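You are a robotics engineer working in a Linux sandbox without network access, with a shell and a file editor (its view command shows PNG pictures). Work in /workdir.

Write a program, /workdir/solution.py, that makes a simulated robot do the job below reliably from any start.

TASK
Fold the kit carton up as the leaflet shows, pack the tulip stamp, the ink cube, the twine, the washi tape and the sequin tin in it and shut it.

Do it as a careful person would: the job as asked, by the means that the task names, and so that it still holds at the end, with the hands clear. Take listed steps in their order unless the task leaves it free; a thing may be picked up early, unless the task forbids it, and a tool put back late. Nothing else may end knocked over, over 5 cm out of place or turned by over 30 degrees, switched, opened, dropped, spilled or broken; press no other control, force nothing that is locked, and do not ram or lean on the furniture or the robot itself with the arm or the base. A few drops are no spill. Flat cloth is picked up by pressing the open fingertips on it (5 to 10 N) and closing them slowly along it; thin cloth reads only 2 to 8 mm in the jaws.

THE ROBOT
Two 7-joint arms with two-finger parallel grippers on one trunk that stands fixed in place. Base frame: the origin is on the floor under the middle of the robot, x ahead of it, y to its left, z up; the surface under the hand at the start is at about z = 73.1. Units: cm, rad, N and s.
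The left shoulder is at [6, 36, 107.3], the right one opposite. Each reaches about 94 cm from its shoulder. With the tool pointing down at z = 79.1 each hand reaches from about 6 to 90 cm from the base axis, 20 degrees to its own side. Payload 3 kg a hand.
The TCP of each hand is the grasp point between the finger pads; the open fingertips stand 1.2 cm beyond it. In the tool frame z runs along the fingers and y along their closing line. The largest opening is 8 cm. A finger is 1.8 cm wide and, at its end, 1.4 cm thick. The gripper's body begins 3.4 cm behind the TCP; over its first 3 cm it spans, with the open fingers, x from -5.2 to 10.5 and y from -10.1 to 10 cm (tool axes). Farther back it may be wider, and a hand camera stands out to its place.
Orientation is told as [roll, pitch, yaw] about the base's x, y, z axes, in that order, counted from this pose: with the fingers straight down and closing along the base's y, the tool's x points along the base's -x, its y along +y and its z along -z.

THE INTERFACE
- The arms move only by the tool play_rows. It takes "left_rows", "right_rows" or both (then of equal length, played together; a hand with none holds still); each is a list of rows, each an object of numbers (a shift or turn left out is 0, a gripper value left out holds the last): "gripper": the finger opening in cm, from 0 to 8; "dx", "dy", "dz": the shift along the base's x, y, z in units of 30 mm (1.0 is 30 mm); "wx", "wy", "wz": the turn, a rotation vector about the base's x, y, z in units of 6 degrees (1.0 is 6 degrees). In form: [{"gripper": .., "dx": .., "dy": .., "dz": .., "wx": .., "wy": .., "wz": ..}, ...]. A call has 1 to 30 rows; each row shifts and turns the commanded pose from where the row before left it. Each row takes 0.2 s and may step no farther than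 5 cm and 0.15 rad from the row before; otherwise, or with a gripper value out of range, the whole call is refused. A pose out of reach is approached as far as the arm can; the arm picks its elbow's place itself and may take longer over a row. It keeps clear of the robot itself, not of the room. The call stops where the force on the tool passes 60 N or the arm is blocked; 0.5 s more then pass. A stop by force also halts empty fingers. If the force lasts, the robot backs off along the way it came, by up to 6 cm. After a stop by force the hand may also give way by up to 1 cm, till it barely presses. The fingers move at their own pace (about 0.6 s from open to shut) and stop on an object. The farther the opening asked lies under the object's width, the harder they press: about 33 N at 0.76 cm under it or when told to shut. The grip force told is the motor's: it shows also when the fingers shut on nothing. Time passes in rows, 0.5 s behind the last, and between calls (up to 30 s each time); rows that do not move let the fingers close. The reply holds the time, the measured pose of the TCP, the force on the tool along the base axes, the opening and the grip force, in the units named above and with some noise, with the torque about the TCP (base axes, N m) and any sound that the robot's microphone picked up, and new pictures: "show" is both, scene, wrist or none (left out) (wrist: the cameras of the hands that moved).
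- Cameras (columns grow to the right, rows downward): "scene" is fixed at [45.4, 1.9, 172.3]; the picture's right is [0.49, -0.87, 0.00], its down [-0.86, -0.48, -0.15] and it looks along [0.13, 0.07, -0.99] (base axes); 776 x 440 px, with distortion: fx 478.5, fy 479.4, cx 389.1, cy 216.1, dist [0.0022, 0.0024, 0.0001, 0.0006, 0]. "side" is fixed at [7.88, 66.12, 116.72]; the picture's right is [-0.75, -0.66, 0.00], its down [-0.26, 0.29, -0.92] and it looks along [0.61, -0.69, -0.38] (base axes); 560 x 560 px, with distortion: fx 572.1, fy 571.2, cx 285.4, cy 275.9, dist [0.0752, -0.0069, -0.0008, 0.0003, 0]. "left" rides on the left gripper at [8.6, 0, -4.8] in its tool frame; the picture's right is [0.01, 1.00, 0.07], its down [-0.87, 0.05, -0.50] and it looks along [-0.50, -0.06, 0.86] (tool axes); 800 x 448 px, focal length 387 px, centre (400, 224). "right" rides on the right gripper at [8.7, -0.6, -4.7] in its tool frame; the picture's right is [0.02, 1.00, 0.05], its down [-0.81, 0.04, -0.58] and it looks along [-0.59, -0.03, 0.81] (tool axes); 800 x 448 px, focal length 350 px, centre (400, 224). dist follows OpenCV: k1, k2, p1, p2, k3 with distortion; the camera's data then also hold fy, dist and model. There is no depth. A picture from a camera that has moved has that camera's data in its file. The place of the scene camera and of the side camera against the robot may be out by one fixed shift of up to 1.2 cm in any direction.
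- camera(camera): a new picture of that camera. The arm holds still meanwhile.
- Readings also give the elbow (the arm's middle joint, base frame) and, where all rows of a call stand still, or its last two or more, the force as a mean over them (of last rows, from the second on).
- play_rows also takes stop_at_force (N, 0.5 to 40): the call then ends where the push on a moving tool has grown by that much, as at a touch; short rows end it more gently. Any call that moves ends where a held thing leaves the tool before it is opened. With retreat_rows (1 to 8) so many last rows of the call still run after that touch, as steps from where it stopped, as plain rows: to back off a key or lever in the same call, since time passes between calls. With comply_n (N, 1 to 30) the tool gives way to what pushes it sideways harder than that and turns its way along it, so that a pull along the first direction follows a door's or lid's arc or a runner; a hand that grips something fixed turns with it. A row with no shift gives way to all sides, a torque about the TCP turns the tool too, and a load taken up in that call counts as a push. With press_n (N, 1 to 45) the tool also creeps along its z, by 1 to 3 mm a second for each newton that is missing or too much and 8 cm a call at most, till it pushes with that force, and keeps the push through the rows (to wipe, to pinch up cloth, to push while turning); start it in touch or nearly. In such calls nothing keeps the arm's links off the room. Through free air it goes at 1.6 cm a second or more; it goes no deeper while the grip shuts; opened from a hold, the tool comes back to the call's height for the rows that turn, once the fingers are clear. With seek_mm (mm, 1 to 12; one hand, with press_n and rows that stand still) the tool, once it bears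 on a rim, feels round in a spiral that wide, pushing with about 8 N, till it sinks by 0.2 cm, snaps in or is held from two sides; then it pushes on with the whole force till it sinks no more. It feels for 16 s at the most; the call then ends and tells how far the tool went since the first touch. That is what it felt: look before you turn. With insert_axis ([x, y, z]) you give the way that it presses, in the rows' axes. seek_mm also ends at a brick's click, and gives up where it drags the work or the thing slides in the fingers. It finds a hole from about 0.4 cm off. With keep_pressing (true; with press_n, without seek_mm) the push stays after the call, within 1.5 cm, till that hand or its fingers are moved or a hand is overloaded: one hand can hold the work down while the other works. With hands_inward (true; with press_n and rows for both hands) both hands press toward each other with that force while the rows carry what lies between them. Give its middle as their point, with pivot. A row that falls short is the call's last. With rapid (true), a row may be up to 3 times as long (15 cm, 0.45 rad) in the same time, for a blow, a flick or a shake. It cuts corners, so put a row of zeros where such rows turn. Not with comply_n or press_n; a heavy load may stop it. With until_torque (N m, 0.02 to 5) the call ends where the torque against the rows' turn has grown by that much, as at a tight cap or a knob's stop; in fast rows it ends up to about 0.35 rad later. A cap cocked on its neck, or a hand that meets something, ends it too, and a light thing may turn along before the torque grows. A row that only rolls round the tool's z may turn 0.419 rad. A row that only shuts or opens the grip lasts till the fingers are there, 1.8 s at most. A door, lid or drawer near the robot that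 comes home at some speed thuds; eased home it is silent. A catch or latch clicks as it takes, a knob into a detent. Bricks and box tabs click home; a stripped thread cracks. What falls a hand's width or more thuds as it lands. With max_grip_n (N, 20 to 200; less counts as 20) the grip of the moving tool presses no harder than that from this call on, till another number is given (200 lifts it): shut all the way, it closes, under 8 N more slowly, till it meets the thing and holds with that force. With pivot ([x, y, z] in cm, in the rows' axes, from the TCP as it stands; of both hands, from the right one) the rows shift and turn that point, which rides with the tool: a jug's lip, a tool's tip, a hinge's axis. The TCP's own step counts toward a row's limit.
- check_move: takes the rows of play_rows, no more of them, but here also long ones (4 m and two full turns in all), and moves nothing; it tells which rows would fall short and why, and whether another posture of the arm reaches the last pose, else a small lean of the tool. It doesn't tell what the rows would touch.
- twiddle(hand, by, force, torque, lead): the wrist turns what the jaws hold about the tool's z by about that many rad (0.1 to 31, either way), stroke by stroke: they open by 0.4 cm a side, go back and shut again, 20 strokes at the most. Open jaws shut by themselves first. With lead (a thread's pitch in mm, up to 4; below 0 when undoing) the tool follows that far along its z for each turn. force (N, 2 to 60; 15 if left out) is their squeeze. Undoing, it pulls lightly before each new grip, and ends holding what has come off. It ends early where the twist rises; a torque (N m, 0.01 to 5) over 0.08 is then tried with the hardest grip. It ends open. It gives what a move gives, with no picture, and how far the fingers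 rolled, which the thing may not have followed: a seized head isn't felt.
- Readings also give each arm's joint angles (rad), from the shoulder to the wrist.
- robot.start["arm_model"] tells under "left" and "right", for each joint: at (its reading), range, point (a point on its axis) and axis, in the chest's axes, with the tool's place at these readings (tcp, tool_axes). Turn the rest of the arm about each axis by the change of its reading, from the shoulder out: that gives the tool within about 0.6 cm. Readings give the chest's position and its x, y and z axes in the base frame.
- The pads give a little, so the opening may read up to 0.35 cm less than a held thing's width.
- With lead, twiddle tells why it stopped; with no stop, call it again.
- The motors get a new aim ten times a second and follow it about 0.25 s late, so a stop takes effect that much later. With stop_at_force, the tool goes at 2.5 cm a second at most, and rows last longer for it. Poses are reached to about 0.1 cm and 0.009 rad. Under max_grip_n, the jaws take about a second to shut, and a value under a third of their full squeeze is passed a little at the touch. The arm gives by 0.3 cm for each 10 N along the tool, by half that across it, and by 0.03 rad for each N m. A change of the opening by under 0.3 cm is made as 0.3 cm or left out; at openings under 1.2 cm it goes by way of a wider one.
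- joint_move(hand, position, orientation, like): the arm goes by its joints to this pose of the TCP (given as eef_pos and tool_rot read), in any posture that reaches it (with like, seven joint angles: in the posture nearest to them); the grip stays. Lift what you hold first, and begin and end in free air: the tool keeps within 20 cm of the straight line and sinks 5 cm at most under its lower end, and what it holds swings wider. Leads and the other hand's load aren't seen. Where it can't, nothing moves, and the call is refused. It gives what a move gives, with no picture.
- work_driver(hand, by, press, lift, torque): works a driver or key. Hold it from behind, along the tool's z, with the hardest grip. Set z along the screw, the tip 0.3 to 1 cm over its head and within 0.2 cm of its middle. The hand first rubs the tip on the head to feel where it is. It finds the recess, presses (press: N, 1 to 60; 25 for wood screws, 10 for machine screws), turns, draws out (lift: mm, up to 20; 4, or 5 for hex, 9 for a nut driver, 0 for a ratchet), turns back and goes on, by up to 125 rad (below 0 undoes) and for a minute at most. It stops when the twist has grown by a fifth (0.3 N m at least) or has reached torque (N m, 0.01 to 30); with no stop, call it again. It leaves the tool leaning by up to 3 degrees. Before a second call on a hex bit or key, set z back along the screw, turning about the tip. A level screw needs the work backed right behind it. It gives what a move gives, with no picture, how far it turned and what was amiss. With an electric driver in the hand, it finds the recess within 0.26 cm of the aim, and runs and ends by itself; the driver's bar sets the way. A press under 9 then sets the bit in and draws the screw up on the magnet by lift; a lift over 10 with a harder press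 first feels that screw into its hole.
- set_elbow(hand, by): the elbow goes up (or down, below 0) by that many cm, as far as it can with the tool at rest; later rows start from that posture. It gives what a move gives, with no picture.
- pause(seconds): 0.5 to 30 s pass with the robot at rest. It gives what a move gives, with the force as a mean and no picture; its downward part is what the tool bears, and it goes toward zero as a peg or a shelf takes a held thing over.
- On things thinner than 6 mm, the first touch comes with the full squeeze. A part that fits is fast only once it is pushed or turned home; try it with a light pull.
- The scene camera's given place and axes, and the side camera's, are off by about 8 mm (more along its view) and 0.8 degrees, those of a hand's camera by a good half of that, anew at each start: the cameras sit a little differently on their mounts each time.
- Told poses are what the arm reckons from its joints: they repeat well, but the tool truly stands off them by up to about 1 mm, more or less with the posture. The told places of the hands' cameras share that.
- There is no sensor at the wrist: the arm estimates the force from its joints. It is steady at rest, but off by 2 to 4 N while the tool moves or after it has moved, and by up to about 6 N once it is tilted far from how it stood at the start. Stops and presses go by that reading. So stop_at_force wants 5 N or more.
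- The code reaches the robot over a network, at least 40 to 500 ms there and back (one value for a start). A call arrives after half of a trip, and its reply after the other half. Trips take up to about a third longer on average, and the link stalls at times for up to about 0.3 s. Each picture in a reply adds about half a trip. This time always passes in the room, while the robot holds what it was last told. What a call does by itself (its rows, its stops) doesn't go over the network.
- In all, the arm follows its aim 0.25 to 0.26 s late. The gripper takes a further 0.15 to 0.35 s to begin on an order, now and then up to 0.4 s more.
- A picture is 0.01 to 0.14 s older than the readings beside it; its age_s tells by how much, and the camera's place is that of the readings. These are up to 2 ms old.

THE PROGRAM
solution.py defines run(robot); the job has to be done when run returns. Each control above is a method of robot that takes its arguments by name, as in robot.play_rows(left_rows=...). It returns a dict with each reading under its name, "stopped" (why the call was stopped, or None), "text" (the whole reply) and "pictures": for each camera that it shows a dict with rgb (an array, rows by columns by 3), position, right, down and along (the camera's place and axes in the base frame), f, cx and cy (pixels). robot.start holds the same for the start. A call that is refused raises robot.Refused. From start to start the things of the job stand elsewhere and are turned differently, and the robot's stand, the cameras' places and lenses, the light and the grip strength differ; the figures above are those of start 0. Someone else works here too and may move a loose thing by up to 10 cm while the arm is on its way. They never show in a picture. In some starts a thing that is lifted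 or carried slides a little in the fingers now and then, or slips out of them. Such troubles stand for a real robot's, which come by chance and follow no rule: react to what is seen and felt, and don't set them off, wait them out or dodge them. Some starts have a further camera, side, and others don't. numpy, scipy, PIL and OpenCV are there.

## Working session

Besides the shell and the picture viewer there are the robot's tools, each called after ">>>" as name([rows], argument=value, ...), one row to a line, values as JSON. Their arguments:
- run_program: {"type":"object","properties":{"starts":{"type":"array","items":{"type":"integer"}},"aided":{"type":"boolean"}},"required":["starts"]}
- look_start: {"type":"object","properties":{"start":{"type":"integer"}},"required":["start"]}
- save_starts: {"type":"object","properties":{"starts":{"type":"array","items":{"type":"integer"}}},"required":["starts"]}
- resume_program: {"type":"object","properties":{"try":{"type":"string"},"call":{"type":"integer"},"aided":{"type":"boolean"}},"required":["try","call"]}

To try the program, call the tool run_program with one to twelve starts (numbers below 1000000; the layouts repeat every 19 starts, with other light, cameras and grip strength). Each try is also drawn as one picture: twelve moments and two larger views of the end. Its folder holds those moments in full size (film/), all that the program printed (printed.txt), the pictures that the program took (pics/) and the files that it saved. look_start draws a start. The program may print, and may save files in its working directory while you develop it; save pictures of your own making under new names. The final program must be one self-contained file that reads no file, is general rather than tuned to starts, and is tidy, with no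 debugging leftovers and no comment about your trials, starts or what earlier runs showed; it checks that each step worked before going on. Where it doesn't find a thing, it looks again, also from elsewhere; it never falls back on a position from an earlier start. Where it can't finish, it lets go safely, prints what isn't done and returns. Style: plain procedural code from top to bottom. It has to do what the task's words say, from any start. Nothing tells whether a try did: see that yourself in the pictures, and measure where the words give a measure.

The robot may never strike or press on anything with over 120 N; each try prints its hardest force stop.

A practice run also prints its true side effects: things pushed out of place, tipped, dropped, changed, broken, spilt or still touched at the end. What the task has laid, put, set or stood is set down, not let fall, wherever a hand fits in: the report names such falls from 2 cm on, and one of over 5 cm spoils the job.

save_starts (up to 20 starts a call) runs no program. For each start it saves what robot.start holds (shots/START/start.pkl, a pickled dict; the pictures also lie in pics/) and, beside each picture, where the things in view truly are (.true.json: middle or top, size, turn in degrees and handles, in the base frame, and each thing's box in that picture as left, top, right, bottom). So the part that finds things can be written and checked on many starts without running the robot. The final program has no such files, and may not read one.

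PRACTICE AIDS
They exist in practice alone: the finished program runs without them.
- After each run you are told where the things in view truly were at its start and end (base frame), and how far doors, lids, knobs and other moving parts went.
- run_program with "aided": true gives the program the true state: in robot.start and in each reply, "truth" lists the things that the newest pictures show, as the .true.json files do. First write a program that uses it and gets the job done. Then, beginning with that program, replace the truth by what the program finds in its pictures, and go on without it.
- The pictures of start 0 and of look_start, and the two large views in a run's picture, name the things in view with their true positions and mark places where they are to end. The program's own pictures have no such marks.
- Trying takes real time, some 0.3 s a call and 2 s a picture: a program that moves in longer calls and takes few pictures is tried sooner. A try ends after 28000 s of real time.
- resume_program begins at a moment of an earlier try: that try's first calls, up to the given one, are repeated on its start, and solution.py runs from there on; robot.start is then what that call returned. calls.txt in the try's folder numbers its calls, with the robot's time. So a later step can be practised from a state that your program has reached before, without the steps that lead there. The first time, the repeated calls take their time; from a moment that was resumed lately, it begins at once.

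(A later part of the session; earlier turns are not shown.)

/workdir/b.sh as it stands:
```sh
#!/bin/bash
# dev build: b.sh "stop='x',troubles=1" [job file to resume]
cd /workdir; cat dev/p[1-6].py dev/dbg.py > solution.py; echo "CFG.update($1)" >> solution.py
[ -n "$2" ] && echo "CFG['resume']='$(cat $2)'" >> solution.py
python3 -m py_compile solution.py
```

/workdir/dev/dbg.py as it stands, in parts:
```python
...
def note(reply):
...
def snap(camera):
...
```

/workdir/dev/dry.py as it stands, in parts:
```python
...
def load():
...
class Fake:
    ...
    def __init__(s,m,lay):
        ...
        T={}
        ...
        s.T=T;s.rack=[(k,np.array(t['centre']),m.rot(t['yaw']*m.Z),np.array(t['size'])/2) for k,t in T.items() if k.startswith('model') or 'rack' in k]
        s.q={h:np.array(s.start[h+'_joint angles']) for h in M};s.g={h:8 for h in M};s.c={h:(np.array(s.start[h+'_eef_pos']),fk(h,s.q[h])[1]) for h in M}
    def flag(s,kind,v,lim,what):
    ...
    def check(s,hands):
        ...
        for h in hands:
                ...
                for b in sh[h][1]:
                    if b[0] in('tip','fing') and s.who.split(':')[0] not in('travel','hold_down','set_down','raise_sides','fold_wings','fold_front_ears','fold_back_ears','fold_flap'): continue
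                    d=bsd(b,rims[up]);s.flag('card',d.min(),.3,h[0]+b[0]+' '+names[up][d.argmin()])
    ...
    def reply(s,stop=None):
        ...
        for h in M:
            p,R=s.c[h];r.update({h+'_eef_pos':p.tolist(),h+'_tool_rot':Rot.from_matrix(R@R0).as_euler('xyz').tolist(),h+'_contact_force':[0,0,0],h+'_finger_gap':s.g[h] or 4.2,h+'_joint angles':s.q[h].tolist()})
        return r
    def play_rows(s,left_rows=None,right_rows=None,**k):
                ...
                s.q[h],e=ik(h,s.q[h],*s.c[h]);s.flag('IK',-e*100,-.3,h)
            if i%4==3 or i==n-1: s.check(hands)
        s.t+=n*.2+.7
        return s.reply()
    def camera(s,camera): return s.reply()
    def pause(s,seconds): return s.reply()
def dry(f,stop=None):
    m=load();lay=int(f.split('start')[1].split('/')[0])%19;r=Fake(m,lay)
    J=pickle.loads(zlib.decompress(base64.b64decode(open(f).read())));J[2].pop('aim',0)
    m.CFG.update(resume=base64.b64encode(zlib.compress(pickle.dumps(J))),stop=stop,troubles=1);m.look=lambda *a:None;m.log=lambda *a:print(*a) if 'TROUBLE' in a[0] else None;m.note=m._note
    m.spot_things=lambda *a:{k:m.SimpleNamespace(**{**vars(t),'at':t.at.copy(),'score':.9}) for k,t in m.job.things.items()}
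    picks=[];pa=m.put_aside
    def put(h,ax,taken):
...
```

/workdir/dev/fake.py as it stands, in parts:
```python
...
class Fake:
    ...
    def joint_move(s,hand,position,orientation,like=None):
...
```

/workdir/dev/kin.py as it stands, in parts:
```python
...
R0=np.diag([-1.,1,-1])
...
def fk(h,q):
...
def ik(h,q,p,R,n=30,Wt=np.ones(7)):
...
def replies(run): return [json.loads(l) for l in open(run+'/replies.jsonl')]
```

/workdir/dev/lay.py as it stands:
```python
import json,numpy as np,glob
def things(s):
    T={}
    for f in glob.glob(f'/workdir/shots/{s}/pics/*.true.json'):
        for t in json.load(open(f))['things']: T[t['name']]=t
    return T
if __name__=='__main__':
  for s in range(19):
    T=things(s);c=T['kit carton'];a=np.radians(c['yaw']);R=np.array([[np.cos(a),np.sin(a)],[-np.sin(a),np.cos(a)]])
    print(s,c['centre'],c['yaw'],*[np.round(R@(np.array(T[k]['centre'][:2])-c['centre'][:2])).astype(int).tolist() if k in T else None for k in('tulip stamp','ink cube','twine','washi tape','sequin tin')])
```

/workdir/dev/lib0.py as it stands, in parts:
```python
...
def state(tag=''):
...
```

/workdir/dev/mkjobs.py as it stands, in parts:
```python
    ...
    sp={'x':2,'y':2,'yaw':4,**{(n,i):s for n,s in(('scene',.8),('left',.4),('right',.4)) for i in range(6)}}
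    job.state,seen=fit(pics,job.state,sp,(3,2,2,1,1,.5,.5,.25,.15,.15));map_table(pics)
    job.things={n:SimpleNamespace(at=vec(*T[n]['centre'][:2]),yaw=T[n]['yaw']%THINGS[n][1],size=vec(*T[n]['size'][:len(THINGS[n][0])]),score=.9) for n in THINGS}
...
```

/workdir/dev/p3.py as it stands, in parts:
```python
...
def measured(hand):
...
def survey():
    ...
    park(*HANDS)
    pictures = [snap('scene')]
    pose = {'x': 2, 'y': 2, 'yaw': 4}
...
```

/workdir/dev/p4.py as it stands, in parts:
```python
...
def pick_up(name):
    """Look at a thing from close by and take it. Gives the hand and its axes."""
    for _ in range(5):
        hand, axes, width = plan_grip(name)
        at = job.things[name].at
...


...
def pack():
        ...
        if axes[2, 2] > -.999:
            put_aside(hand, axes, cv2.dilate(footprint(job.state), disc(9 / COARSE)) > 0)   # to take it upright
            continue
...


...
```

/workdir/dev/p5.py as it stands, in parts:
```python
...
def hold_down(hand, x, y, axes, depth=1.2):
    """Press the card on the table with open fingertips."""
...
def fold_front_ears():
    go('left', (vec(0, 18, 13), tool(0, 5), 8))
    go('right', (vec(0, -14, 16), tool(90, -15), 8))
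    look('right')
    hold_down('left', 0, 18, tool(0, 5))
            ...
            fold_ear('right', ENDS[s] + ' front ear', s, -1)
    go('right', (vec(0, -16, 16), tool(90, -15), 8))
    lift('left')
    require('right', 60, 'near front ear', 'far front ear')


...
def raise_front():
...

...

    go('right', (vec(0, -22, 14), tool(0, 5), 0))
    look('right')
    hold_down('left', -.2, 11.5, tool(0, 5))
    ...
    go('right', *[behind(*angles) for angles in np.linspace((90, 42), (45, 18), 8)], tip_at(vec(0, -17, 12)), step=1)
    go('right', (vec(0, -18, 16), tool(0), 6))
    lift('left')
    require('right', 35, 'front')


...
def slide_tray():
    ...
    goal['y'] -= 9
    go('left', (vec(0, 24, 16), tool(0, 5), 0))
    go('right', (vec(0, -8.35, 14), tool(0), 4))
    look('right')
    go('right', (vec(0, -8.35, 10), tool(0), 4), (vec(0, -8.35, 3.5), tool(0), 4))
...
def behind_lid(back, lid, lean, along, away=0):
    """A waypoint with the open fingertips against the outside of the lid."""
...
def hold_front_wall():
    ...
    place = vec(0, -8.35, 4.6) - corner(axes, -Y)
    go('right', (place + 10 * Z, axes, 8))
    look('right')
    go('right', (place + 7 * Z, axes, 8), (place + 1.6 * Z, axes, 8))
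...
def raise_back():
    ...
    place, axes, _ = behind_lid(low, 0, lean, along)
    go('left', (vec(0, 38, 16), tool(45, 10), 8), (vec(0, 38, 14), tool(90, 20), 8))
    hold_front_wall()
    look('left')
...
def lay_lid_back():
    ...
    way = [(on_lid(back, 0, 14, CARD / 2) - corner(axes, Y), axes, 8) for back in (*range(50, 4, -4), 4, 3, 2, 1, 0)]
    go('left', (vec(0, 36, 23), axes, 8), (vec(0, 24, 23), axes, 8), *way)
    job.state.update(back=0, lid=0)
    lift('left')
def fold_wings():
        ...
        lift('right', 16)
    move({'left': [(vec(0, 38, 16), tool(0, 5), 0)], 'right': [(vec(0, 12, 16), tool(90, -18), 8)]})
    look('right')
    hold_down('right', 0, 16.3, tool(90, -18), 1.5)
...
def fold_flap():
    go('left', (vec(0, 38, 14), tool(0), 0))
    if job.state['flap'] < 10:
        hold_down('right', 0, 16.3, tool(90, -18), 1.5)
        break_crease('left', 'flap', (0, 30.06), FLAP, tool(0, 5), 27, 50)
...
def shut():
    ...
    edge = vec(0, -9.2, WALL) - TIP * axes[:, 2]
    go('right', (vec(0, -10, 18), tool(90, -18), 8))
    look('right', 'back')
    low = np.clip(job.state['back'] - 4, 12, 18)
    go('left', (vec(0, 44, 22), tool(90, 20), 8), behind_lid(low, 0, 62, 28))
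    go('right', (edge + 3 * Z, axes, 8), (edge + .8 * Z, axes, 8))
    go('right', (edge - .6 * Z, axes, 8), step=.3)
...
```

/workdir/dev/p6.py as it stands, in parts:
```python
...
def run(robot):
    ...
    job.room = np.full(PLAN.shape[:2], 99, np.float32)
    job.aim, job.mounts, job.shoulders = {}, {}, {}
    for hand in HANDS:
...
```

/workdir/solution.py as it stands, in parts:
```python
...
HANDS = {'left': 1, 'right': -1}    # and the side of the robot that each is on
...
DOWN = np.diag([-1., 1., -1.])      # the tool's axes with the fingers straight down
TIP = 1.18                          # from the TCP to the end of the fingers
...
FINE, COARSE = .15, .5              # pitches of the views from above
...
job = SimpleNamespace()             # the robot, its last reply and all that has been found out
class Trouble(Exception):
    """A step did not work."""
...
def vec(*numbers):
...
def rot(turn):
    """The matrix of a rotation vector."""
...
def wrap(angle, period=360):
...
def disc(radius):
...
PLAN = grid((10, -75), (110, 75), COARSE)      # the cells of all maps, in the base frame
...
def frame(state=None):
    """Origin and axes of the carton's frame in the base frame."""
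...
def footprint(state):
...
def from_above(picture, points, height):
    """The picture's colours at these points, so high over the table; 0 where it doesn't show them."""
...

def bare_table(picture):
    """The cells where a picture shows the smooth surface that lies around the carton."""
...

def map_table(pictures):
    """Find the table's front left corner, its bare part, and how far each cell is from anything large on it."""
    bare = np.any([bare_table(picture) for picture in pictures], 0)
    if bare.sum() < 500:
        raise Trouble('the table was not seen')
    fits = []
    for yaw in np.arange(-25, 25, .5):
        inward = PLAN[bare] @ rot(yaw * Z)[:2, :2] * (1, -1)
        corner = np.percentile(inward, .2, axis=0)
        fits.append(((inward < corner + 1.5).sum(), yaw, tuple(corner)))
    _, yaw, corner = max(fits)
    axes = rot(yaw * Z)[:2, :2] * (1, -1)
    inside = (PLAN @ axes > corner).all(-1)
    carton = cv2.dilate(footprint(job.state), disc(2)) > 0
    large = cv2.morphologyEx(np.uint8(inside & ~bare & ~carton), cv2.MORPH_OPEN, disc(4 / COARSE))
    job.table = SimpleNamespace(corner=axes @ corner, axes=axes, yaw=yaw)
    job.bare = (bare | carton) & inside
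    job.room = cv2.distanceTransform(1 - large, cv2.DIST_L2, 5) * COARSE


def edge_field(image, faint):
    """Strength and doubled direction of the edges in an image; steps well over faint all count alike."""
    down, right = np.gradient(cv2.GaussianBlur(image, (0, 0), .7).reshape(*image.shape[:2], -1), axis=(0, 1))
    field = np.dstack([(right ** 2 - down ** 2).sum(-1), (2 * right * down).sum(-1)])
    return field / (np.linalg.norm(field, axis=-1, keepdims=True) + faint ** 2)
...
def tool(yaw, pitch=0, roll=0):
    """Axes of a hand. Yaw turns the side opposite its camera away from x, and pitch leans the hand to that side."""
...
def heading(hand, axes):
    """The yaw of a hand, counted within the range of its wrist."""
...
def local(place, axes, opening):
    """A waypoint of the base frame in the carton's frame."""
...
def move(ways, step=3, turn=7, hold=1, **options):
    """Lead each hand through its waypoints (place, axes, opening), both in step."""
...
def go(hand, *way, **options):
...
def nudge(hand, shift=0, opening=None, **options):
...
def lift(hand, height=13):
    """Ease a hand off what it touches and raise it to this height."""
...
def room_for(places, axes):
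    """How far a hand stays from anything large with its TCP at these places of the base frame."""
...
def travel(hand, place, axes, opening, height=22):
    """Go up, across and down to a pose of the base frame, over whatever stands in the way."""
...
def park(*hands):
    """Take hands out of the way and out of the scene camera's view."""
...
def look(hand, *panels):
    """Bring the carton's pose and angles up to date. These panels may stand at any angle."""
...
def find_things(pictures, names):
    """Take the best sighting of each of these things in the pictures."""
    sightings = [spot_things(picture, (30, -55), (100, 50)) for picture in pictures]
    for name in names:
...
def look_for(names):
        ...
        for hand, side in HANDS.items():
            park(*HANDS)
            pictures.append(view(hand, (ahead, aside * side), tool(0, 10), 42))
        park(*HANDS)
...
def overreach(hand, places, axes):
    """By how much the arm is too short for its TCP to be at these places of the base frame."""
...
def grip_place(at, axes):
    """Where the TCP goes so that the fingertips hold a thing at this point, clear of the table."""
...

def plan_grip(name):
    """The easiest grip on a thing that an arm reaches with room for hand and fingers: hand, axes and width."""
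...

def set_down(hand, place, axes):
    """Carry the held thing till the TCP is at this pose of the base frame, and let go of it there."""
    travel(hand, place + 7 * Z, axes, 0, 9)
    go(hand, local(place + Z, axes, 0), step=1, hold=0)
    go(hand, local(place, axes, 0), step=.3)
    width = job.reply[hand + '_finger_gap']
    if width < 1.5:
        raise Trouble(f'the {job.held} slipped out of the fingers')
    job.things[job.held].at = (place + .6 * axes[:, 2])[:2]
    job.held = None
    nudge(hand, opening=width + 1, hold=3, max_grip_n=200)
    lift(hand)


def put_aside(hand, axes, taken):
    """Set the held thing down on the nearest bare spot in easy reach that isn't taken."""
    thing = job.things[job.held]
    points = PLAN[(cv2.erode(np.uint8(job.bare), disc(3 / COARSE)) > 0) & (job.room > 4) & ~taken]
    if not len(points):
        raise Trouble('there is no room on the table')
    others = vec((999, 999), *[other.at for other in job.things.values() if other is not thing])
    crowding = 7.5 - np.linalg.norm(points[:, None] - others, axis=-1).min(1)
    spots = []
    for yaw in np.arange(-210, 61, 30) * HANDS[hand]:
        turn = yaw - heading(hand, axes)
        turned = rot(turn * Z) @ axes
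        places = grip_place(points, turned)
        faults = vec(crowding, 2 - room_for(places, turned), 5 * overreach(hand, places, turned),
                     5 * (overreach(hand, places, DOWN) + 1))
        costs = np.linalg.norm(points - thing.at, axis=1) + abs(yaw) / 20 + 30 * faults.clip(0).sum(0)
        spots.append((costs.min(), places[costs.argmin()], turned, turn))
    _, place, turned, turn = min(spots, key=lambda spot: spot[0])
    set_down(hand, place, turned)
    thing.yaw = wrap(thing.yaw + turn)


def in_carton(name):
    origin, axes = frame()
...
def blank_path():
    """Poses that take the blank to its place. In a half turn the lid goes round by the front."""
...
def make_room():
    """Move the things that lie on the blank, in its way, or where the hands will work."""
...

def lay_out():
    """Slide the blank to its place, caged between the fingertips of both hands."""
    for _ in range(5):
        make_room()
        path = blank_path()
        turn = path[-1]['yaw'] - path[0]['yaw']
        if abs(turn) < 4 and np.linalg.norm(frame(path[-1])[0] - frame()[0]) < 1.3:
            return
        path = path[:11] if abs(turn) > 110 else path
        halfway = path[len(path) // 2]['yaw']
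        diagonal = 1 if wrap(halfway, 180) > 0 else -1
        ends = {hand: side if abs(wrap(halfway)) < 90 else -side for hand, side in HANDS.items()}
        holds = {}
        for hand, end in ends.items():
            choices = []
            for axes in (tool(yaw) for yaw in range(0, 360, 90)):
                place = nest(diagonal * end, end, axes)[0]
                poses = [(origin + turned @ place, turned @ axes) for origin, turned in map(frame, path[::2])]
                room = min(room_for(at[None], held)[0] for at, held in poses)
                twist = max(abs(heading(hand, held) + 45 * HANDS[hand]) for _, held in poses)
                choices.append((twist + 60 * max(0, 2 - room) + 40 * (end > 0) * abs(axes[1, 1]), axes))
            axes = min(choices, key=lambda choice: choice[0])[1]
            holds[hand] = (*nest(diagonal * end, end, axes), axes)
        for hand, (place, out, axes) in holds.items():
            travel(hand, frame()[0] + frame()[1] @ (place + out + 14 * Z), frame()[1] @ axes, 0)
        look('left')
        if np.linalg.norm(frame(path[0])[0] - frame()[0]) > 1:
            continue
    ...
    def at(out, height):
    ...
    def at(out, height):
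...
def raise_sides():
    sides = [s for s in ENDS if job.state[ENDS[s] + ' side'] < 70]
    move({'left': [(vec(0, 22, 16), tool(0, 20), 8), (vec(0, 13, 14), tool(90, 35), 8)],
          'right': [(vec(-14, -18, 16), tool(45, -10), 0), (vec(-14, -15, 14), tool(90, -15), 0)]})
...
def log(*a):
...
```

```bash
cd /workdir && cat > dev/ed.py <<'E'
def sub(f,a,b):
    f=f'/workdir/dev/{f}.py';s=open(f).read();assert s.count(a)==1,(s.count(a),a);open(f,'w').write(s.replace(a,b))
def fn(f,name,text):
    f=f'/workdir/dev/{f}.py';s=open(f).read();a=s.index(f'\ndef {name}(')+1;b=s.find('\n\n\n',a);b=len(s)-1 if b<0 else b;open(f,'w').write(s[:a]+text.strip('\n')+s[b:])
E
cd dev && python3 - <<'E'
from ed import *
fn('p2','bare_table','''
def bare_table(picture, around):
    """The cells where a picture shows the smooth surface that most of the cells in around belong to."""
    colours = from_above(picture, PLAN, 0)
    shown = colours[..., 1] > 0
    around = around & shown
    if around.sum() < 600:
        return around & False
    tones = cv2.medianBlur(np.log(colours + 15).astype(np.float32), 3)
    tint = np.dstack([np.diff(tones), tones[..., 1]])
    bluer = around & (tint[..., 1] >= np.median(tint[around, 1]))
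    off = abs(tint - np.median(tint[bluer], 0))
    smooth = cv2.morphologyEx(tones, cv2.MORPH_GRADIENT, disc(1)).max(-1) < .17
    _, patches = cv2.connectedComponents(cv2.erode(np.uint8(smooth & shown & (off < (.25, .2, 1)).all(-1)), disc(1)))
    sure = np.bincount(patches[around & (off < (.08, .06, .3)).all(-1) & (patches > 0)], minlength=patches.max() + 1)
    return cv2.dilate(np.uint8(sure[patches] > 60), disc(2)) > 0
''')
fn('p2','map_table','''
def map_table(pictures):
    """Find the table's front left corner, the bare places on and beside it, and the room to anything large."""
    carton = cv2.dilate(footprint(job.state), disc(2)) > 0
    around = cv2.dilate(footprint(job.state), disc(12 / COARSE)) > carton
    bare = np.any([bare_table(picture, around) for picture in pictures], 0)
    if bare.sum() < 500:
        raise Trouble('the table was not seen')
    fits = []
    for yaw in np.arange(-25, 25, .5):
        inward = PLAN[bare] @ rot(yaw * Z)[:2, :2] * (1, -1)
        corner = np.percentile(inward, .2, axis=0)
        fits.append(((inward < corner + 1.5).sum(), yaw, tuple(corner)))
    _, yaw, corner = max(fits)
    axes = rot(yaw * Z)[:2, :2] * (1, -1)
    inward = PLAN @ axes - corner
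    beside = (abs(inward - (15, -13)) < (13, 10)).all(-1) & ~carton
    bare |= np.any([bare_table(picture, beside) for picture in pictures], 0) & (inward[..., 1] < -1)
    job.bare = (bare | carton & (inward[..., 1] > 0)) & (inward[..., 0] > 0)
    covered = np.uint8(~bare & ~carton & (inward[..., 0] > 0))
    large = cv2.dilate(cv2.erode(covered, disc(3.5 / COARSE)), disc(5.5 / COARSE)) & covered
    job.room = cv2.distanceTransform(1 - large, cv2.DIST_L2, 5) * COARSE
    job.table = SimpleNamespace(corner=axes @ corner, axes=axes, yaw=yaw)
''')
sub('p3',"(30, -55), (100, 50)","(32, -55), (98, 66)")
fn('p4','plan_grip','''
def grip_faults(hand, thing, places, axes, width):
    """A measure of how much reach and room a hand lacks to grip a thing at each of these places."""
    others = vec((999, 999), *[other.at for other in job.things.values() if other is not thing])
    fingers = places[:, None, :2] + np.outer((-1, -.7, .7, 1), (width / 2 + 2) * axes[:2, 1])
    crowding = 3.8 - np.linalg.norm(fingers[:, :, None] - others, axis=-1).min((1, 2))
    return vec(5 * overreach(hand, places, axes), 1.5 - room_for(places, axes), crowding).clip(0).sum(0)


def plan_grip(name):
    """The easiest grip on a thing: hand, axes and width. The hand leans only to reach farther."""
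    thing, grips = job.things[name], []
    for hand, side in HANDS.items():
        ahead, aside = thing.at - job.shoulders[hand][:2]
        for turn in range(-420, 421, 15):
            twist = side * (thing.yaw + turn - np.degrees(np.arctan2(aside, ahead)))
            skew = abs(wrap(turn, 90)) * (len(thing.size) - 1)
            if skew > 15 or not -185 < twist < 90:
                continue
            width = thing.size[0 if abs(wrap(turn, 180)) > 45 else -1]
            for pitch in (0, -10, -18, 20, 33):
                axes = tool(thing.yaw + turn, pitch)
                faults = grip_faults(hand, thing, grip_place(thing.at[None], axes), axes, width)[0]
                cost = abs(twist) / 10 + np.hypot(ahead, aside) / 2 + skew + abs(pitch) + 20 * bool(pitch)
                grips.append((cost + 60 * faults, hand, axes, width))
    return min(grips, key=lambda grip: grip[0])[1:]
''')
fn('p4','set_down','''
def set_down(hand, place, axes):
    """Carry the held thing to this pose of the TCP (base frame) and let go if it rests there. Tells whether it did."""
    travel(hand, place + 7 * Z, axes, 0, 9)
    go(hand, local(place + .8 * Z, axes, 0), step=1, hold=2)
    go(hand, local(place - .9 * Z, axes, 0), step=.15, stop_at_force=7)
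    width, rests = job.reply[hand + '_finger_gap'], bool(job.reply['stopped'])
    if width < 1.4:
        raise Trouble(f'the {job.held} slipped out of the fingers')
    if rests:
        job.things[job.held].at = (place + .6 * axes[:, 2])[:2]
        job.held = None
        nudge(hand, .15 * Z, width + 1, hold=3, max_grip_n=200)
    lift(hand)
    return rests
''')
fn('p4','put_aside','''
def put_aside(hand, axes, taken):
    """Set the held thing down on the nearest bare spot that isn't taken and where it can be gripped upright."""
    thing = job.things[job.held]
    while job.held:
        points = PLAN[(cv2.erode(np.uint8(job.bare), disc(3.5 / COARSE)) > 0) & (job.room > 4) & ~taken]
        for other in job.things.values():
            points = points[(np.linalg.norm(points - other.at, axis=1) > 6) | (other is thing)]
        if not len(points):
            raise Trouble('there is no room on the table')
        spots = []
        for yaw in np.arange(-180, 61, 30) * HANDS[hand]:
            turn = yaw - heading(hand, axes)
            turned = rot(turn * Z) @ axes
            places = grip_place(points[:30000], turned)
            faults = grip_faults(hand, thing, places, turned, thing.size[-1]) + 5 * (overreach(hand, places, DOWN) + 1).clip(0)
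            costs = np.linalg.norm(places[:, :2] - thing.at, axis=1) + abs(yaw) / 20 + 60 * faults
            spots.append((costs.min(), places[costs.argmin()], turned, turn))
        _, place, axes, turn = min(spots, key=lambda spot: spot[0])
        thing.yaw = wrap(thing.yaw + turn)
        if not set_down(hand, place, axes):
            job.bare &= np.linalg.norm(PLAN - place[:2], axis=-1) > 15
''')
fn('p4','nest','''
def nest(hand, side, end, path):
    """How shut fingertips sit in a nook of the blank's outline, and for how many poses of the path they can follow.

    The nooks are beside the inner wall (end -1) and between ear and wing (end 1).
    """
    edges = [((7.85, -15.5), (1, 0)), ((10, -14.2), (0, -1))] if end < 0 else [((10.3, 16), (.82, -.57)), ((10, 14.2), (0, 1))]
    points, normals = (vec(*part) * (side, 1) for part in zip(*edges))
    nests = []
    for yaw in range(0, 360, 15 if end < 0 else 90):
        axes = tool(yaw)
        tips = vec(*[axes[:2] @ vec(i * .9, j * 1.4, 0) for i in (1, -1) for j in (1, -1)])
        place = vec(*np.linalg.solve(normals, (points * normals).sum(1) + (tips @ normals.T).max(0) + .15), TIP + .06)
        track = [(origin + turned @ place, turned @ axes) for origin, turned in map(frame, path)]
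        room, short, twist = vec(*[(room_for(at[None], held)[0], overreach(hand, at, held),
                                    abs(heading(hand, held) + 55 * HANDS[hand])) for at, held in track]).T
        count = np.argmin(np.append((room > .5) & (short < 0) & (twist < 120), False))
        cost = (twist + 60 * (3 - room).clip(0))[:count + 1].max() + 40 * bool(yaw % 90) + 40 * (end > 0) * abs(axes[1, 1])
        nests.append(SimpleNamespace(place=place, axes=axes, out=vec(*np.linalg.solve(normals, (.5, .5)), 0),
                                     count=count, cost=cost, aside=vec(*[at[1] for at, _ in track])))
    return min(nests, key=lambda found: (-found.count, found.cost))


def plan_stroke(path):
    """The two opposite nests that take the blank farthest along the path, and the poses it gets through."""
    strokes = []
    for side in (1, -1):
        for end in (1, -1):
            left, right = nest('left', side, end, path), nest('right', -side, -end, path)
            apart = left.aside - right.aside
            count = min(left.count, right.count, np.argmin(np.append(apart > 11, False)))
            strokes.append((-count, left.cost + right.cost - 3 * apart[:count + 1].min(), {'left': left, 'right': right}))
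    count, _, nests = min(strokes, key=lambda stroke: stroke[:2])
    if count > -2:
        raise Trouble('the hands cannot get at the blank')
    return nests, path[:-count]
''')
fn('p4','lay_out','''
def lay_out():
    """Slide the blank to its place, caged between the fingertips of both hands."""
    def at_nests(*offsets):
        return {hand: [(n.place + out * n.out + up * Z, n.axes, 0) for out, up in offsets] for hand, n in nests.items()}

    for _ in range(7):
        make_room()
        path = blank_path()
        if abs(path[-1]['yaw'] - path[0]['yaw']) < 4 and np.linalg.norm(frame(path[-1])[0] - frame()[0]) < 1.3:
            return
        nests, path = plan_stroke(path)
        origin, axes = frame()
        park(*HANDS)
        for hand, n in nests.items():
            travel(hand, origin + axes @ (n.place + n.out + 14 * Z), axes @ n.axes, 0)
        look('left')
        if np.linalg.norm(frame()[0] - origin) < 1:
            move(at_nests((1, 1)))
            move(at_nests((1, 0), (0, 0)), step=.3)
            move({hand: [local(origin + axes @ n.place, axes @ n.axes, 0) for origin, axes in map(frame, path)]
                  for hand, n in nests.items()}, step=.8)
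            job.state = path[-1]
            move(at_nests((1, 0), (1, 1), (1, 14)))
            look('left')
    raise Trouble('the blank would not slide to its place')
''')
sub('p5','''    move({'left': [(vec(0, 22, 16)''','''    park(*HANDS)
    move({'left': [(vec(0, 22, 16)''')
sub('dry','''        s.t+=n*.2+.7
        return s.reply()''','''        s.t+=n*.2+.7
        if 'stop_at_force' in k: h=hands[0];s.c[h]=(s.c[h][0]+[0,0,.7],s.c[h][1]);return s.reply('touch')
        return s.reply()''')
sub('dry',"if i%4==3 or i==n-1: s.check(hands)","if (i%4==3 or i==n-1) if 'stop_at_force' not in k else i==5: s.check(hands)")
E
cd ..; cat > dev/remap.py <<'E'
# redo the table map of a run's job file from its saved pictures
import sys,glob,os
exec(open('solution.py').read())
def pic(f):
    p=json.load(open(f[:-4]+'.json'));p={k:np.array(v) if isinstance(v,list) else v for k,v in p.items()};p['rgb']=cv2.imread(f)[...,::-1].copy();p['name']=f[:-4].split('_')[-1];return p
if __name__=='__main__':
  for d in sys.argv[1:]:
    i,n,J=pickle.loads(zlib.decompress(base64.b64decode(open(glob.glob(d+'/job01*')[0]).read())));vars(job).update(J)
    F=sorted(f for f in glob.glob(d+'/pics/*.png') if '/000_' not in f)[:9];map_table([pic(f) for f in F])
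    for thing in job.things.values(): job.bare |= np.linalg.norm(PLAN - thing.at, axis=-1) < 4
    o='jobs/'+d.split('_')[-1];os.makedirs(o,exist_ok=True);open(o+'/j.b64','wb').write(base64.b64encode(zlib.compress(pickle.dumps((i,n,vars(job))))))
E
./b.sh ""; cat runs/044*/pics/001*.json | head -c 700; export OMP_NUM_THREADS=1 OPENBLAS_NUM_THREADS=1; python3 dev/mkjobs.py;  python3 dev/remap.py runs/044* 2>&1 | tail -1; ls runs/044*/pics | head -14 | tr '\n' ' '; python3 dev/dry.py none jobs/*/j.b64 2>&1 | tail -70
```

```text
000_left.json 000_left.png 000_right.json 000_right.png 000_scene.json 000_scene.png 000_side.json 000_side.png 004_scene.json 004_scene.png 007_left.json 007_left.png 009_left.json 009_left.png travel:484<pick_up:647 low -6.16 lbody [9, 2, 1]
travel:484<pick_up:647 card -2.72 lbody2 near back ear [1, 9, 2]
travel:484<pick_up:659 low -5.64 lbody [9, 1, 2]
pick_up:660<pack:719 low -2.65 lbody [9, 1]
pick_up:661<pack:719 low -1.79 lbody [9, 1]
travel:484<pack:727 low -4.64 lbody [9, 1]
set_down:671<put_aside:703 IK -9.39 right [1, 9]
set_down:671<put_aside:703 lim 0.0 l4 [9, 1]
set_down:672<put_aside:703 lim 0.04 r2 [1]
set_down:679<put_aside:703 lim 0.04 r2 [1]
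fold_over:909<raise_sides:932 arms -1.2 ('fore2', 'l5') [5, 2, 4]
travel:484<park:492 lim 0.0 r1 [2]
travel:484<pick_up:659 thing -2.01 lbody2 sequin tin [9, 2]
travel:484<park:492 IK -188.78 left [2]
shut:1178 IK -176.57 left [2]
shut:1178 lim 0.0 l1 [2]
shut:1181 IK -94.02 left [2]
shut:1181 lim 0.0 l1 [2]
shut:1182 IK -91.61 left [2]
shut:1182 lim 0.0 l1 [2, 4, 7]
shut:1183 IK -92.8 left [2]
shut:1183 lim 0.0 l1 [2, 4, 7]
shut:1186 IK -105.45 left [2]
shut:1186 lim 0.0 l1 [2]
shut:1192 IK -104.06 left [2]
shut:1192 lim 0.0 l1 [2]
shut:1200 IK -89.62 left [2]
shut:1200 lim 0.0 l1 [2]
set_down:671<put_aside:703 card -0.84 rcam far side [9, 4]
set_down:672<put_aside:703 card -0.4 rcam lid [4, 9]
set_down:679<put_aside:703 card -0.41 rcam lid [4, 9]
break_crease:883<fold_wings:1134 arms 0.6 ('l5', 'l5') [5]
break_crease:883<fold_wings:1130 arms -1.6 ('l5', 'l5') [6]
break_crease:884<fold_wings:1130 arms -4.2 ('l5', 'l5') [6]
break_crease:886<fold_wings:1130 arms -3.1 ('l5', 'l5') [6]
break_crease:890<fold_wings:1130 arms -2.2 ('l5', 'l5') [6]
pick_up:660<make_room:771 thing 0.23 rfing sequin tin [7]
break_crease:884<raise_sides:926 IK -122.34 right [7]
break_crease:885<raise_sides:926 lim 0.0 r1 [7]
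break_crease:888<raise_sides:926 lim 0.0 r6 [7]
raise_sides:927 IK -114.66 right [7]
raise_sides:927 lim 0.0 r6 [7]
raise_sides:925 IK -108.05 right [7]
break_crease:881<raise_sides:926 IK -114.49 right [7]
break_crease:885<raise_sides:926 IK -96.09 right [7]
break_crease:886<raise_sides:926 IK -121.61 right [7]
break_crease:887<raise_sides:926 IK -122.34 right [7]
break_crease:888<raise_sides:926 IK -81.41 right [7]
break_crease:890<raise_sides:926 IK -115.29 right [7]
raise_sides:928 IK -90.31 right [7]
raise_sides:928 lim 0.0 r6 [7]
fold_over:909<raise_sides:932 IK -130.52 right [7]
fold_over:910<raise_sides:932 IK -131.52 right [7]
fold_over:913<raise_sides:932 lim 0.0 r6 [7]
fold_over:907<raise_sides:932 IK -116.3 right [7]
fold_over:907<raise_sides:932 lim 0.0 r6 [7]
fold_over:913<raise_sides:932 IK -85.57 right [7]
raise_sides:933 IK -70.26 right [7]
raise_sides:933 lim 0.0 r6 [7]
fold_front_ears:960 IK -40.04 right [7]
fold_front_ears:960 lim 0.0 r6 [7]
fold_ear:948<fold_front_ears:966 IK -295.87 right [7]
fold_ear:952<fold_front_ears:966 lim 0.0 r2 [7]
fold_ear:955<fold_front_ears:966 lim 0.0 r2 [7]
pick_up:661<pack:719 thing -0.95 rtip ink cube [7, 9]
travel:484<pick_up:647 thing -1.71 lbody2 sequin tin [9]
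lift:461<travel:482 thing -2.26 ltip sequin tin [9]
travel:484<set_down:670 thing -1.88 lbody sequin tin [9]
travel:484<pack:727 thing -1.21 lbody2 sequin tin [9]
shut:1189 rack 1.42 rcam model window wall [9]cat: 'runs/044*/pics/001*.json': No such file or directory
```

```bash
cd /workdir && python3 - <<'E'
import sys;sys.path[:0]=['dev']
from kin import *
R=replies('runs/044_start16');st=pickle.load(open('shots/16/start.pkl','rb'))
for h in M:
    q=np.array(st[h+'_joint angles']);last=None
    for r in R:
        p=np.array(r[h+'_eef_pos']);Q=Rot.from_euler('xyz',r[h+'_tool_rot']).as_matrix()@R0
        a,B=fk(h,q)[:2]
        if np.linalg.norm(p-a)<3: continue
        w=Rot.from_matrix(Q@B.T).as_rotvec()
        for f in np.linspace(0,1,15): q,e=ik(h,q,a+f*(p-a),Rot.from_rotvec(w*f).as_matrix()@B)
        if h=='left': print(r['n'],p.round(),np.round(r[h+'_joint angles'],2),q.round(2)[:3])
E
python3 dev/dry.py raise_sides jobs/*/j.b64 2>&1 | tail -32
```

```text
2 [ 40.  52. 106.] [-0.19 -0.54 -0.23  2.62 -0.14  1.05 -0.32] [-0.19 -0.54 -0.23]
5 [ 56.  18. 107.] [0.14 0.23 0.17 1.74 0.09 1.59 0.3 ] [0.14 0.23 0.18]
7 [ 60.  18. 103.] [0.16 0.14 0.17 1.99 0.   1.1  0.32] [0.15 0.14 0.17]
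9 [61. 22. 94.] [ 0.08  0.28  0.22  2.04 -0.25  0.95 -0.78] [0.08 0.28 0.22]
11 [61. 18. 87.] [ 0.18  0.46  0.12  1.96 -0.    0.89  0.3 ] [0.19 0.46 0.11]
13 [61. 18. 95.] [0.18 0.33 0.13 1.92 0.01 1.05 0.3 ] [0.19 0.33 0.12]
14 [ 40.  52. 106.] [-0.19 -0.54 -0.24  2.62 -0.14  1.06 -0.32] [-0.18 -0.54 -0.25]
25 [ 69.  16. 105.] [ 0.18  0.48  0.14  1.44 -0.01  1.4   0.31] [0.19 0.48 0.13]
27 [ 40.  52. 105.] [-0.2  -0.53 -0.23  2.62 -0.13  1.04 -0.33] [-0.19 -0.53 -0.24]
32 [61. 17. 86.] [ 0.2   0.4   0.14  2.1  -0.09  0.64  0.39] [0.21 0.4  0.13]
35 [61. 17. 76.] [ 0.23  0.65  0.1   2.06 -0.13  0.44  0.42] [0.23 0.65 0.09]
37 [61. 17. 85.] [ 0.2   0.42  0.13  2.1  -0.09  0.62  0.39] [0.21 0.42 0.13]
16 work 54,1 t275 l:seq(77,32)>(74,44) l:twi(78,26)>(68,44) l:ink(77,16)>(80,46) r:tul(79,-2)>(78,-18)
0 work 53,4 t88 l:twi(68,35)>(76,38) l:seq(74,20)>(82,38)
1 work 58,-4 t63 l:was(70,22)>(80,22)
2 work 52,-7 t125 l:tul(74,17)>(78,18) l:twi(72,8)>(74,8) r:ink(67,-33)>(75,-30)
3 work 53,-3 t92 r:twi(65,-19)>(76,-19) r:ink(72,-26)>(76,-27)
4 work 52,-5 t59 r:seq(72,-19)>(74,-19)
5 work 52,-2 t128 l:tul(75,21)>(80,36) r:ink(72,-13)>(74,-14) r:twi(69,-25)>(73,-25)
6 work 52,-0 t158 l:tul(66,16)>(75,16) l:ink(64,4)>(74,10) r:twi(71,-6)>(72,-32) r:was(70,-19)>(66,-34)
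7 work 52,-4 t127 l:was(68,15)>(74,20) l:seq(71,-5)>(74,-2) r:ink(72,-10)>(74,-10)
8 work 54,-6 t58 l:tul(65,25)>(74,25)
9 work 59,-2 t89 l:twi(70,25)>(82,26) l:seq(80,5)>(82,18)
set_down:672<put_aside:703 rack 1.4 rbody2 model clock wall [16]
set_down:679<put_aside:703 rack 1.4 rbody2 model clock wall [16]
set_down:679<put_aside:703 thing 0.13 lfing ink cube [0, 1, 4]
pick_up:660<make_room:771 thing 0.23 rfing sequin tin [7]
```

```bash
cd /workdir/dev && python3 - <<'E'
from ed import *
fn('p3','park','''
def come(hand, place, axes, opening):
    """Travel to a pose of the carton's frame."""
    origin, turn = frame()
    travel(hand, origin + turn @ place, turn @ axes, opening)


def park(*hands):
    """Take hands out of the way and out of the scene camera's view, and undo any drift of their elbows."""
    for hand in hands:
        place = vec(40, 52 * HANDS[hand], job.state['z'] + 33)
        if np.linalg.norm(job.aim[hand][0] - place) > 3:
            travel(hand, place, tool(0), 8)
        posture = job.postures.setdefault(hand, list(job.reply[hand + '_joint angles']))
        if abs(vec(*posture) - job.reply[hand + '_joint angles']).max() > .1:
            note(job.robot.joint_move(hand=hand, position=place.tolist(), orientation=[0, 0, 0], like=posture))
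            job.aim[hand] = (*measured(hand), 8)
''')
sub('p6',"job.aim, job.mounts, job.shoulders = {}, {}, {}","job.aim, job.mounts, job.shoulders, job.postures = {}, {}, {}, {}")
sub('p6',"            step()\n","            park(*HANDS)\n            step()\n")
sub('p3','''    park(*HANDS)
    pictures = [snap('scene')]''','''    pictures = [snap('scene')]''')
sub('p4','''        origin, axes = frame()
        park(*HANDS)
        for hand, n in nests.items():
            travel(hand, origin + axes @ (n.place + n.out + 14 * Z), axes @ n.axes, 0)
        look('left')
        if np.linalg.norm(frame()[0] - origin) < 1:''','''        park(*HANDS)
        for hand, n in nests.items():
            come(hand, n.place + n.out + 14 * Z, n.axes, 0)
        look('left')
        if np.linalg.norm(frame()[0] - frame(path[0])[0]) < 1:''')
sub('p4','''    for _ in range(5):
        hand, axes, width = plan_grip(name)''','''    park(*HANDS)
    for _ in range(5):
        hand, axes, width = plan_grip(name)''')
sub('p4',"disc(9 / COARSE)","disc(13 / COARSE)")
sub('p5','''    park(*HANDS)
    move({'left': [(vec(0, 22, 16), tool(0, 20), 8), (vec(0, 13, 14), tool(90, 35), 8)],
          'right': [(vec(-14, -18, 16), tool(45, -10), 0), (vec(-14, -15, 14), tool(90, -15), 0)]})
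''','''    come('left', vec(0, 13, 14), tool(90, 35), 8)
    come('right', vec(-12, -15, 14), tool(90, -20), 0)
''')
sub('p5','''    go('left', (vec(0, 18, 13), tool(0, 5), 8))
    go('right', (vec(0, -14, 16), tool(90, -15), 8))
''','''    come('left', vec(0, 18, 13), tool(0, 5), 8)
    come('right', vec(0, -14, 16), tool(90, -15), 8)
''')
sub('p5','''    go('right', (vec(0, -16, 16), tool(90, -15), 8))
    go('left', (vec(-8, 22, 14), tool(0, -10), 8))
''','''    come('right', vec(0, -14, 16), tool(90, -15), 8)
    come('left', vec(-8, 22, 14), tool(0, -10), 8)
''')
sub('p5','''    go('right', (vec(0, -22, 14), tool(0, 5), 0))
''','''    come('left', vec(0, 12, 13), tool(0, 5), 8)
    come('right', vec(0, -22, 14), tool(0, 5), 0)
''')
sub('p5','''    go('right', (vec(0, -18, 16), tool(0), 6))
    hold_down('left', -.4''','''    come('left', vec(0, 19, 13), tool(0, 5), 8)
    come('right', vec(0, -18, 16), tool(0), 6)
    look('right')
    hold_down('left', -.4''')
sub('p5','''    go('left', (vec(0, 24, 16), tool(0, 5), 0))
    go('right', (vec(0, -8.35, 14), tool(0), 4))
''','''    come('right', vec(0, -8.35, 14), tool(0), 4)
''')
sub('p5',"    go('right', (place + 10 * Z, axes, 8))\n","    come('right', place + 10 * Z, axes, 8)\n")
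sub('p5',"    go('left', (vec(0, 38, 16), tool(45, 10), 8), (vec(0, 38, 14), tool(90, 20), 8))\n","    come('left', vec(0, 38, 14), tool(90, 20), 8)\n")
sub('p5',"    go('left', (vec(0, 36, 23), axes, 8), (vec(0, 24, 23), axes, 8), *way)\n","    come('left', vec(0, 24, 23), axes, 8)\n    go('left', *way)\n")
sub('p5',"    move({'left': [(vec(0, 38, 16), tool(0, 5), 0)], 'right': [(vec(0, 12, 16), tool(90, -18), 8)]})\n","        park(*HANDS)\n    come('left', vec(0, 38, 16), tool(0, 5), 0)\n    come('right', vec(0, 12, 16), tool(90, -18), 8)\n")
sub('p5',"""    go('left', (vec(0, 38, 14), tool(0), 0))
    if job.state['flap'] < 10:
""","""    come('left', vec(0, 38, 14), tool(0), 0)
    if job.state['flap'] < 10:
        come('right', vec(0, 12, 16), tool(90, -18), 8)
""")
sub('p5',"    go('right', (vec(0, -10, 18), tool(90, -18), 8))\n","    come('right', vec(0, -10, 18), tool(90, -18), 8)\n")
sub('p5',"    go('left', (vec(0, 44, 22), tool(90, 20), 8), behind_lid(low, 0, 62, 28))\n","    come('left', vec(0, 44, 22), tool(90, 20), 8)\n    go('left', behind_lid(low, 0, 62, 28))\n")
sub('dry',"    def camera(s,camera)","""    def joint_move(s,hand,position,orientation,like):
        s.c[hand]=(np.array(position,float),R0);s.q[hand],e=ik(hand,like,*s.c[hand],n=200);return s.reply()
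    def camera(s,camera)""")
sub('dry',"J[2].pop('aim',0)","J[2].pop('aim',0);J[2].pop('postures',0)")
E
cd ..; ./b.sh ""; export OMP_NUM_THREADS=1 OPENBLAS_NUM_THREADS=1; python3 dev/dry.py none jobs/*/j.b64 2>&1 | tail -n +12 | head -50
```

```text
pack: not all things are in the carton
TROUBLE n493 not all things are in the carton
16 work 54,1 t1410 l:seq(77,32)>(74,44) l:twi(78,26)>(68,44) l:ink(77,16)>(80,46) r:tul(79,-2)>(78,-18) r:was(84,-16)>(80,-13)
0 work 53,4 t1178 l:twi(68,35)>(76,38) l:seq(74,20)>(82,38)
1 work 58,-4 t1230 l:was(70,22)>(80,22) l:ink(81,9)>(80,10) r:twi(84,-4)>(80,-10)
2 work 52,-7 t1262 l:tul(74,17)>(78,18) l:twi(72,8)>(74,8) r:ink(67,-33)>(75,-30) l:seq(83,19)>(83,24)
3 work 53,-3 t1184 r:twi(65,-19)>(76,-19) r:ink(72,-26)>(76,-27)
4 work 52,-5 t1185 r:seq(72,-19)>(74,-19) r:twi(78,4)>(78,-24)
5 work 52,-2 t1371 l:tul(75,21)>(80,36) r:ink(72,-13)>(74,-14) r:twi(69,-25)>(73,-25) l:seq(77,7)>(77,7) l:seq(77,7)>(77,7) l:seq(77,7)>(77,7) l:seq(77,7)>(77,7) l:seq(77,7)>(77,7) l:seq(77,7)>(77,7) l:seq(77,7)>(77,7) l:seq(77,7)>(77,7) l:seq(77,7)>(77,7) l:seq(77,7)>(77,7) l:seq(77,7)>(77,7)
6 work 52,-0 t1268 l:tul(66,16)>(75,16) l:ink(64,4)>(74,10) r:twi(71,-6)>(72,-32) r:was(70,-19)>(66,-34)
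7 work 52,-4 t1262 l:was(68,15)>(74,20) l:seq(71,-5)>(74,-2) r:ink(72,-10)>(74,-10) l:twi(76,15)>(74,13)
8 work 54,-6 t1297 l:tul(65,25)>(74,25) l:was(79,9)>(79,8) l:was(79,8)>(79,8) l:was(79,8)>(79,8) l:was(79,8)>(79,8) l:was(79,8)>(79,8) l:was(79,8)>(79,8) l:was(79,8)>(79,8) l:was(79,8)>(79,8) l:was(79,8)>(79,8) l:was(79,8)>(79,8) l:was(79,8)>(79,8)
9 work 59,-2 t1274 l:twi(70,25)>(82,26) l:seq(80,5)>(82,18) l:tul(89,20)>(81,24) r:ink(84,-5)>(80,-12)
set_down:682<put_aside:713 rack 1.4 rbody2 model clock wall [16]
set_down:689<put_aside:713 rack 1.4 rbody2 model clock wall [16]
break_crease:894<raise_sides:934 arms -1.4 ('l5', 'l5') all
break_crease:897<raise_sides:934 arms -2.2 ('l5', 'l5') all
break_crease:892<raise_sides:934 arms 0.7 ('l5', 'l5') [0, 16, 6]
break_crease:893<raise_sides:934 arms -1.4 ('l5', 'l5') all
break_crease:895<raise_sides:934 arms -0.5 ('l5', 'l5') [0, 16, 6, 5, 7, 3, 4]
break_crease:896<raise_sides:934 arms -2.1 ('l5', 'l5') all
break_crease:899<raise_sides:934 arms 0.3 ('l5', 'l5') [0, 6, 16, 5]
hold_down:861<raise_front:1015 card -0.12 lbody far back ear all
lock_front:1044 card 0.13 rbody inner all
lock_front:1047 card -0.59 rbody inner all
lock_front:1048 card -0.37 rbody inner all
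lock_front:1050 card -1.73 rbody2 inner all
lock_front:1051 card -2.31 rbody2 inner all
lock_front:1053 card -2.66 rbody2 inner all
lock_front:1054 card -1.61 rbody2 inner all
lay_lid_back:1126<fold_wings:1135 card -2.11 lbody2 flap all
break_crease:893<fold_wings:1143 arms 0.4 ('l5', 'l5') [2, 7, 4, 16, 8, 1]
break_crease:894<fold_wings:1143 arms 0.3 ('l5', 'l5') [2, 7, 4, 16, 8, 1]
break_crease:896<fold_wings:1143 arms -0.7 ('l5', 'l5') [2, 7, 4, 16, 8, 1, 5, 9, 3, 6]
break_crease:897<fold_wings:1143 arms -1.2 ('l5', 'l5') all
break_crease:890<fold_wings:1147 arms -1.4 ('cam', 'l5') all
break_crease:892<fold_wings:1147 arms -3.4 ('l5', 'l5') all
break_crease:893<fold_wings:1147 arms -5.2 ('l5', 'l5') all
break_crease:894<fold_wings:1147 arms -4.4 ('l5', 'l5') all
break_crease:895<fold_wings:1147 arms -3.9 ('l5', 'l5') all
break_crease:896<fold_wings:1147 arms -5.6 ('l5', 'l5') all
break_crease:897<fold_wings:1147 arms -4.8 ('l5', 'l5') all
break_crease:899<fold_wings:1147 arms -2.4 ('l5', 'fore2') all
fold_over:916<fold_wings:1153 arms -0.7 ('cam', 'l5') all
fold_over:918<fold_wings:1153 arms -2.3 ('l5', 'l5') all
fold_over:919<fold_wings:1153 arms -3.8 ('l5', 'l5') all
fold_over:922<fold_wings:1153 arms -2.8 ('cam', 'l5') all
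raise_back:1110 card 0.03 lbody flap all
raise_back:1115 card -0.34 lbody flap all
set_down:682<pack:738 card -1.67 lbody2 near side all
```

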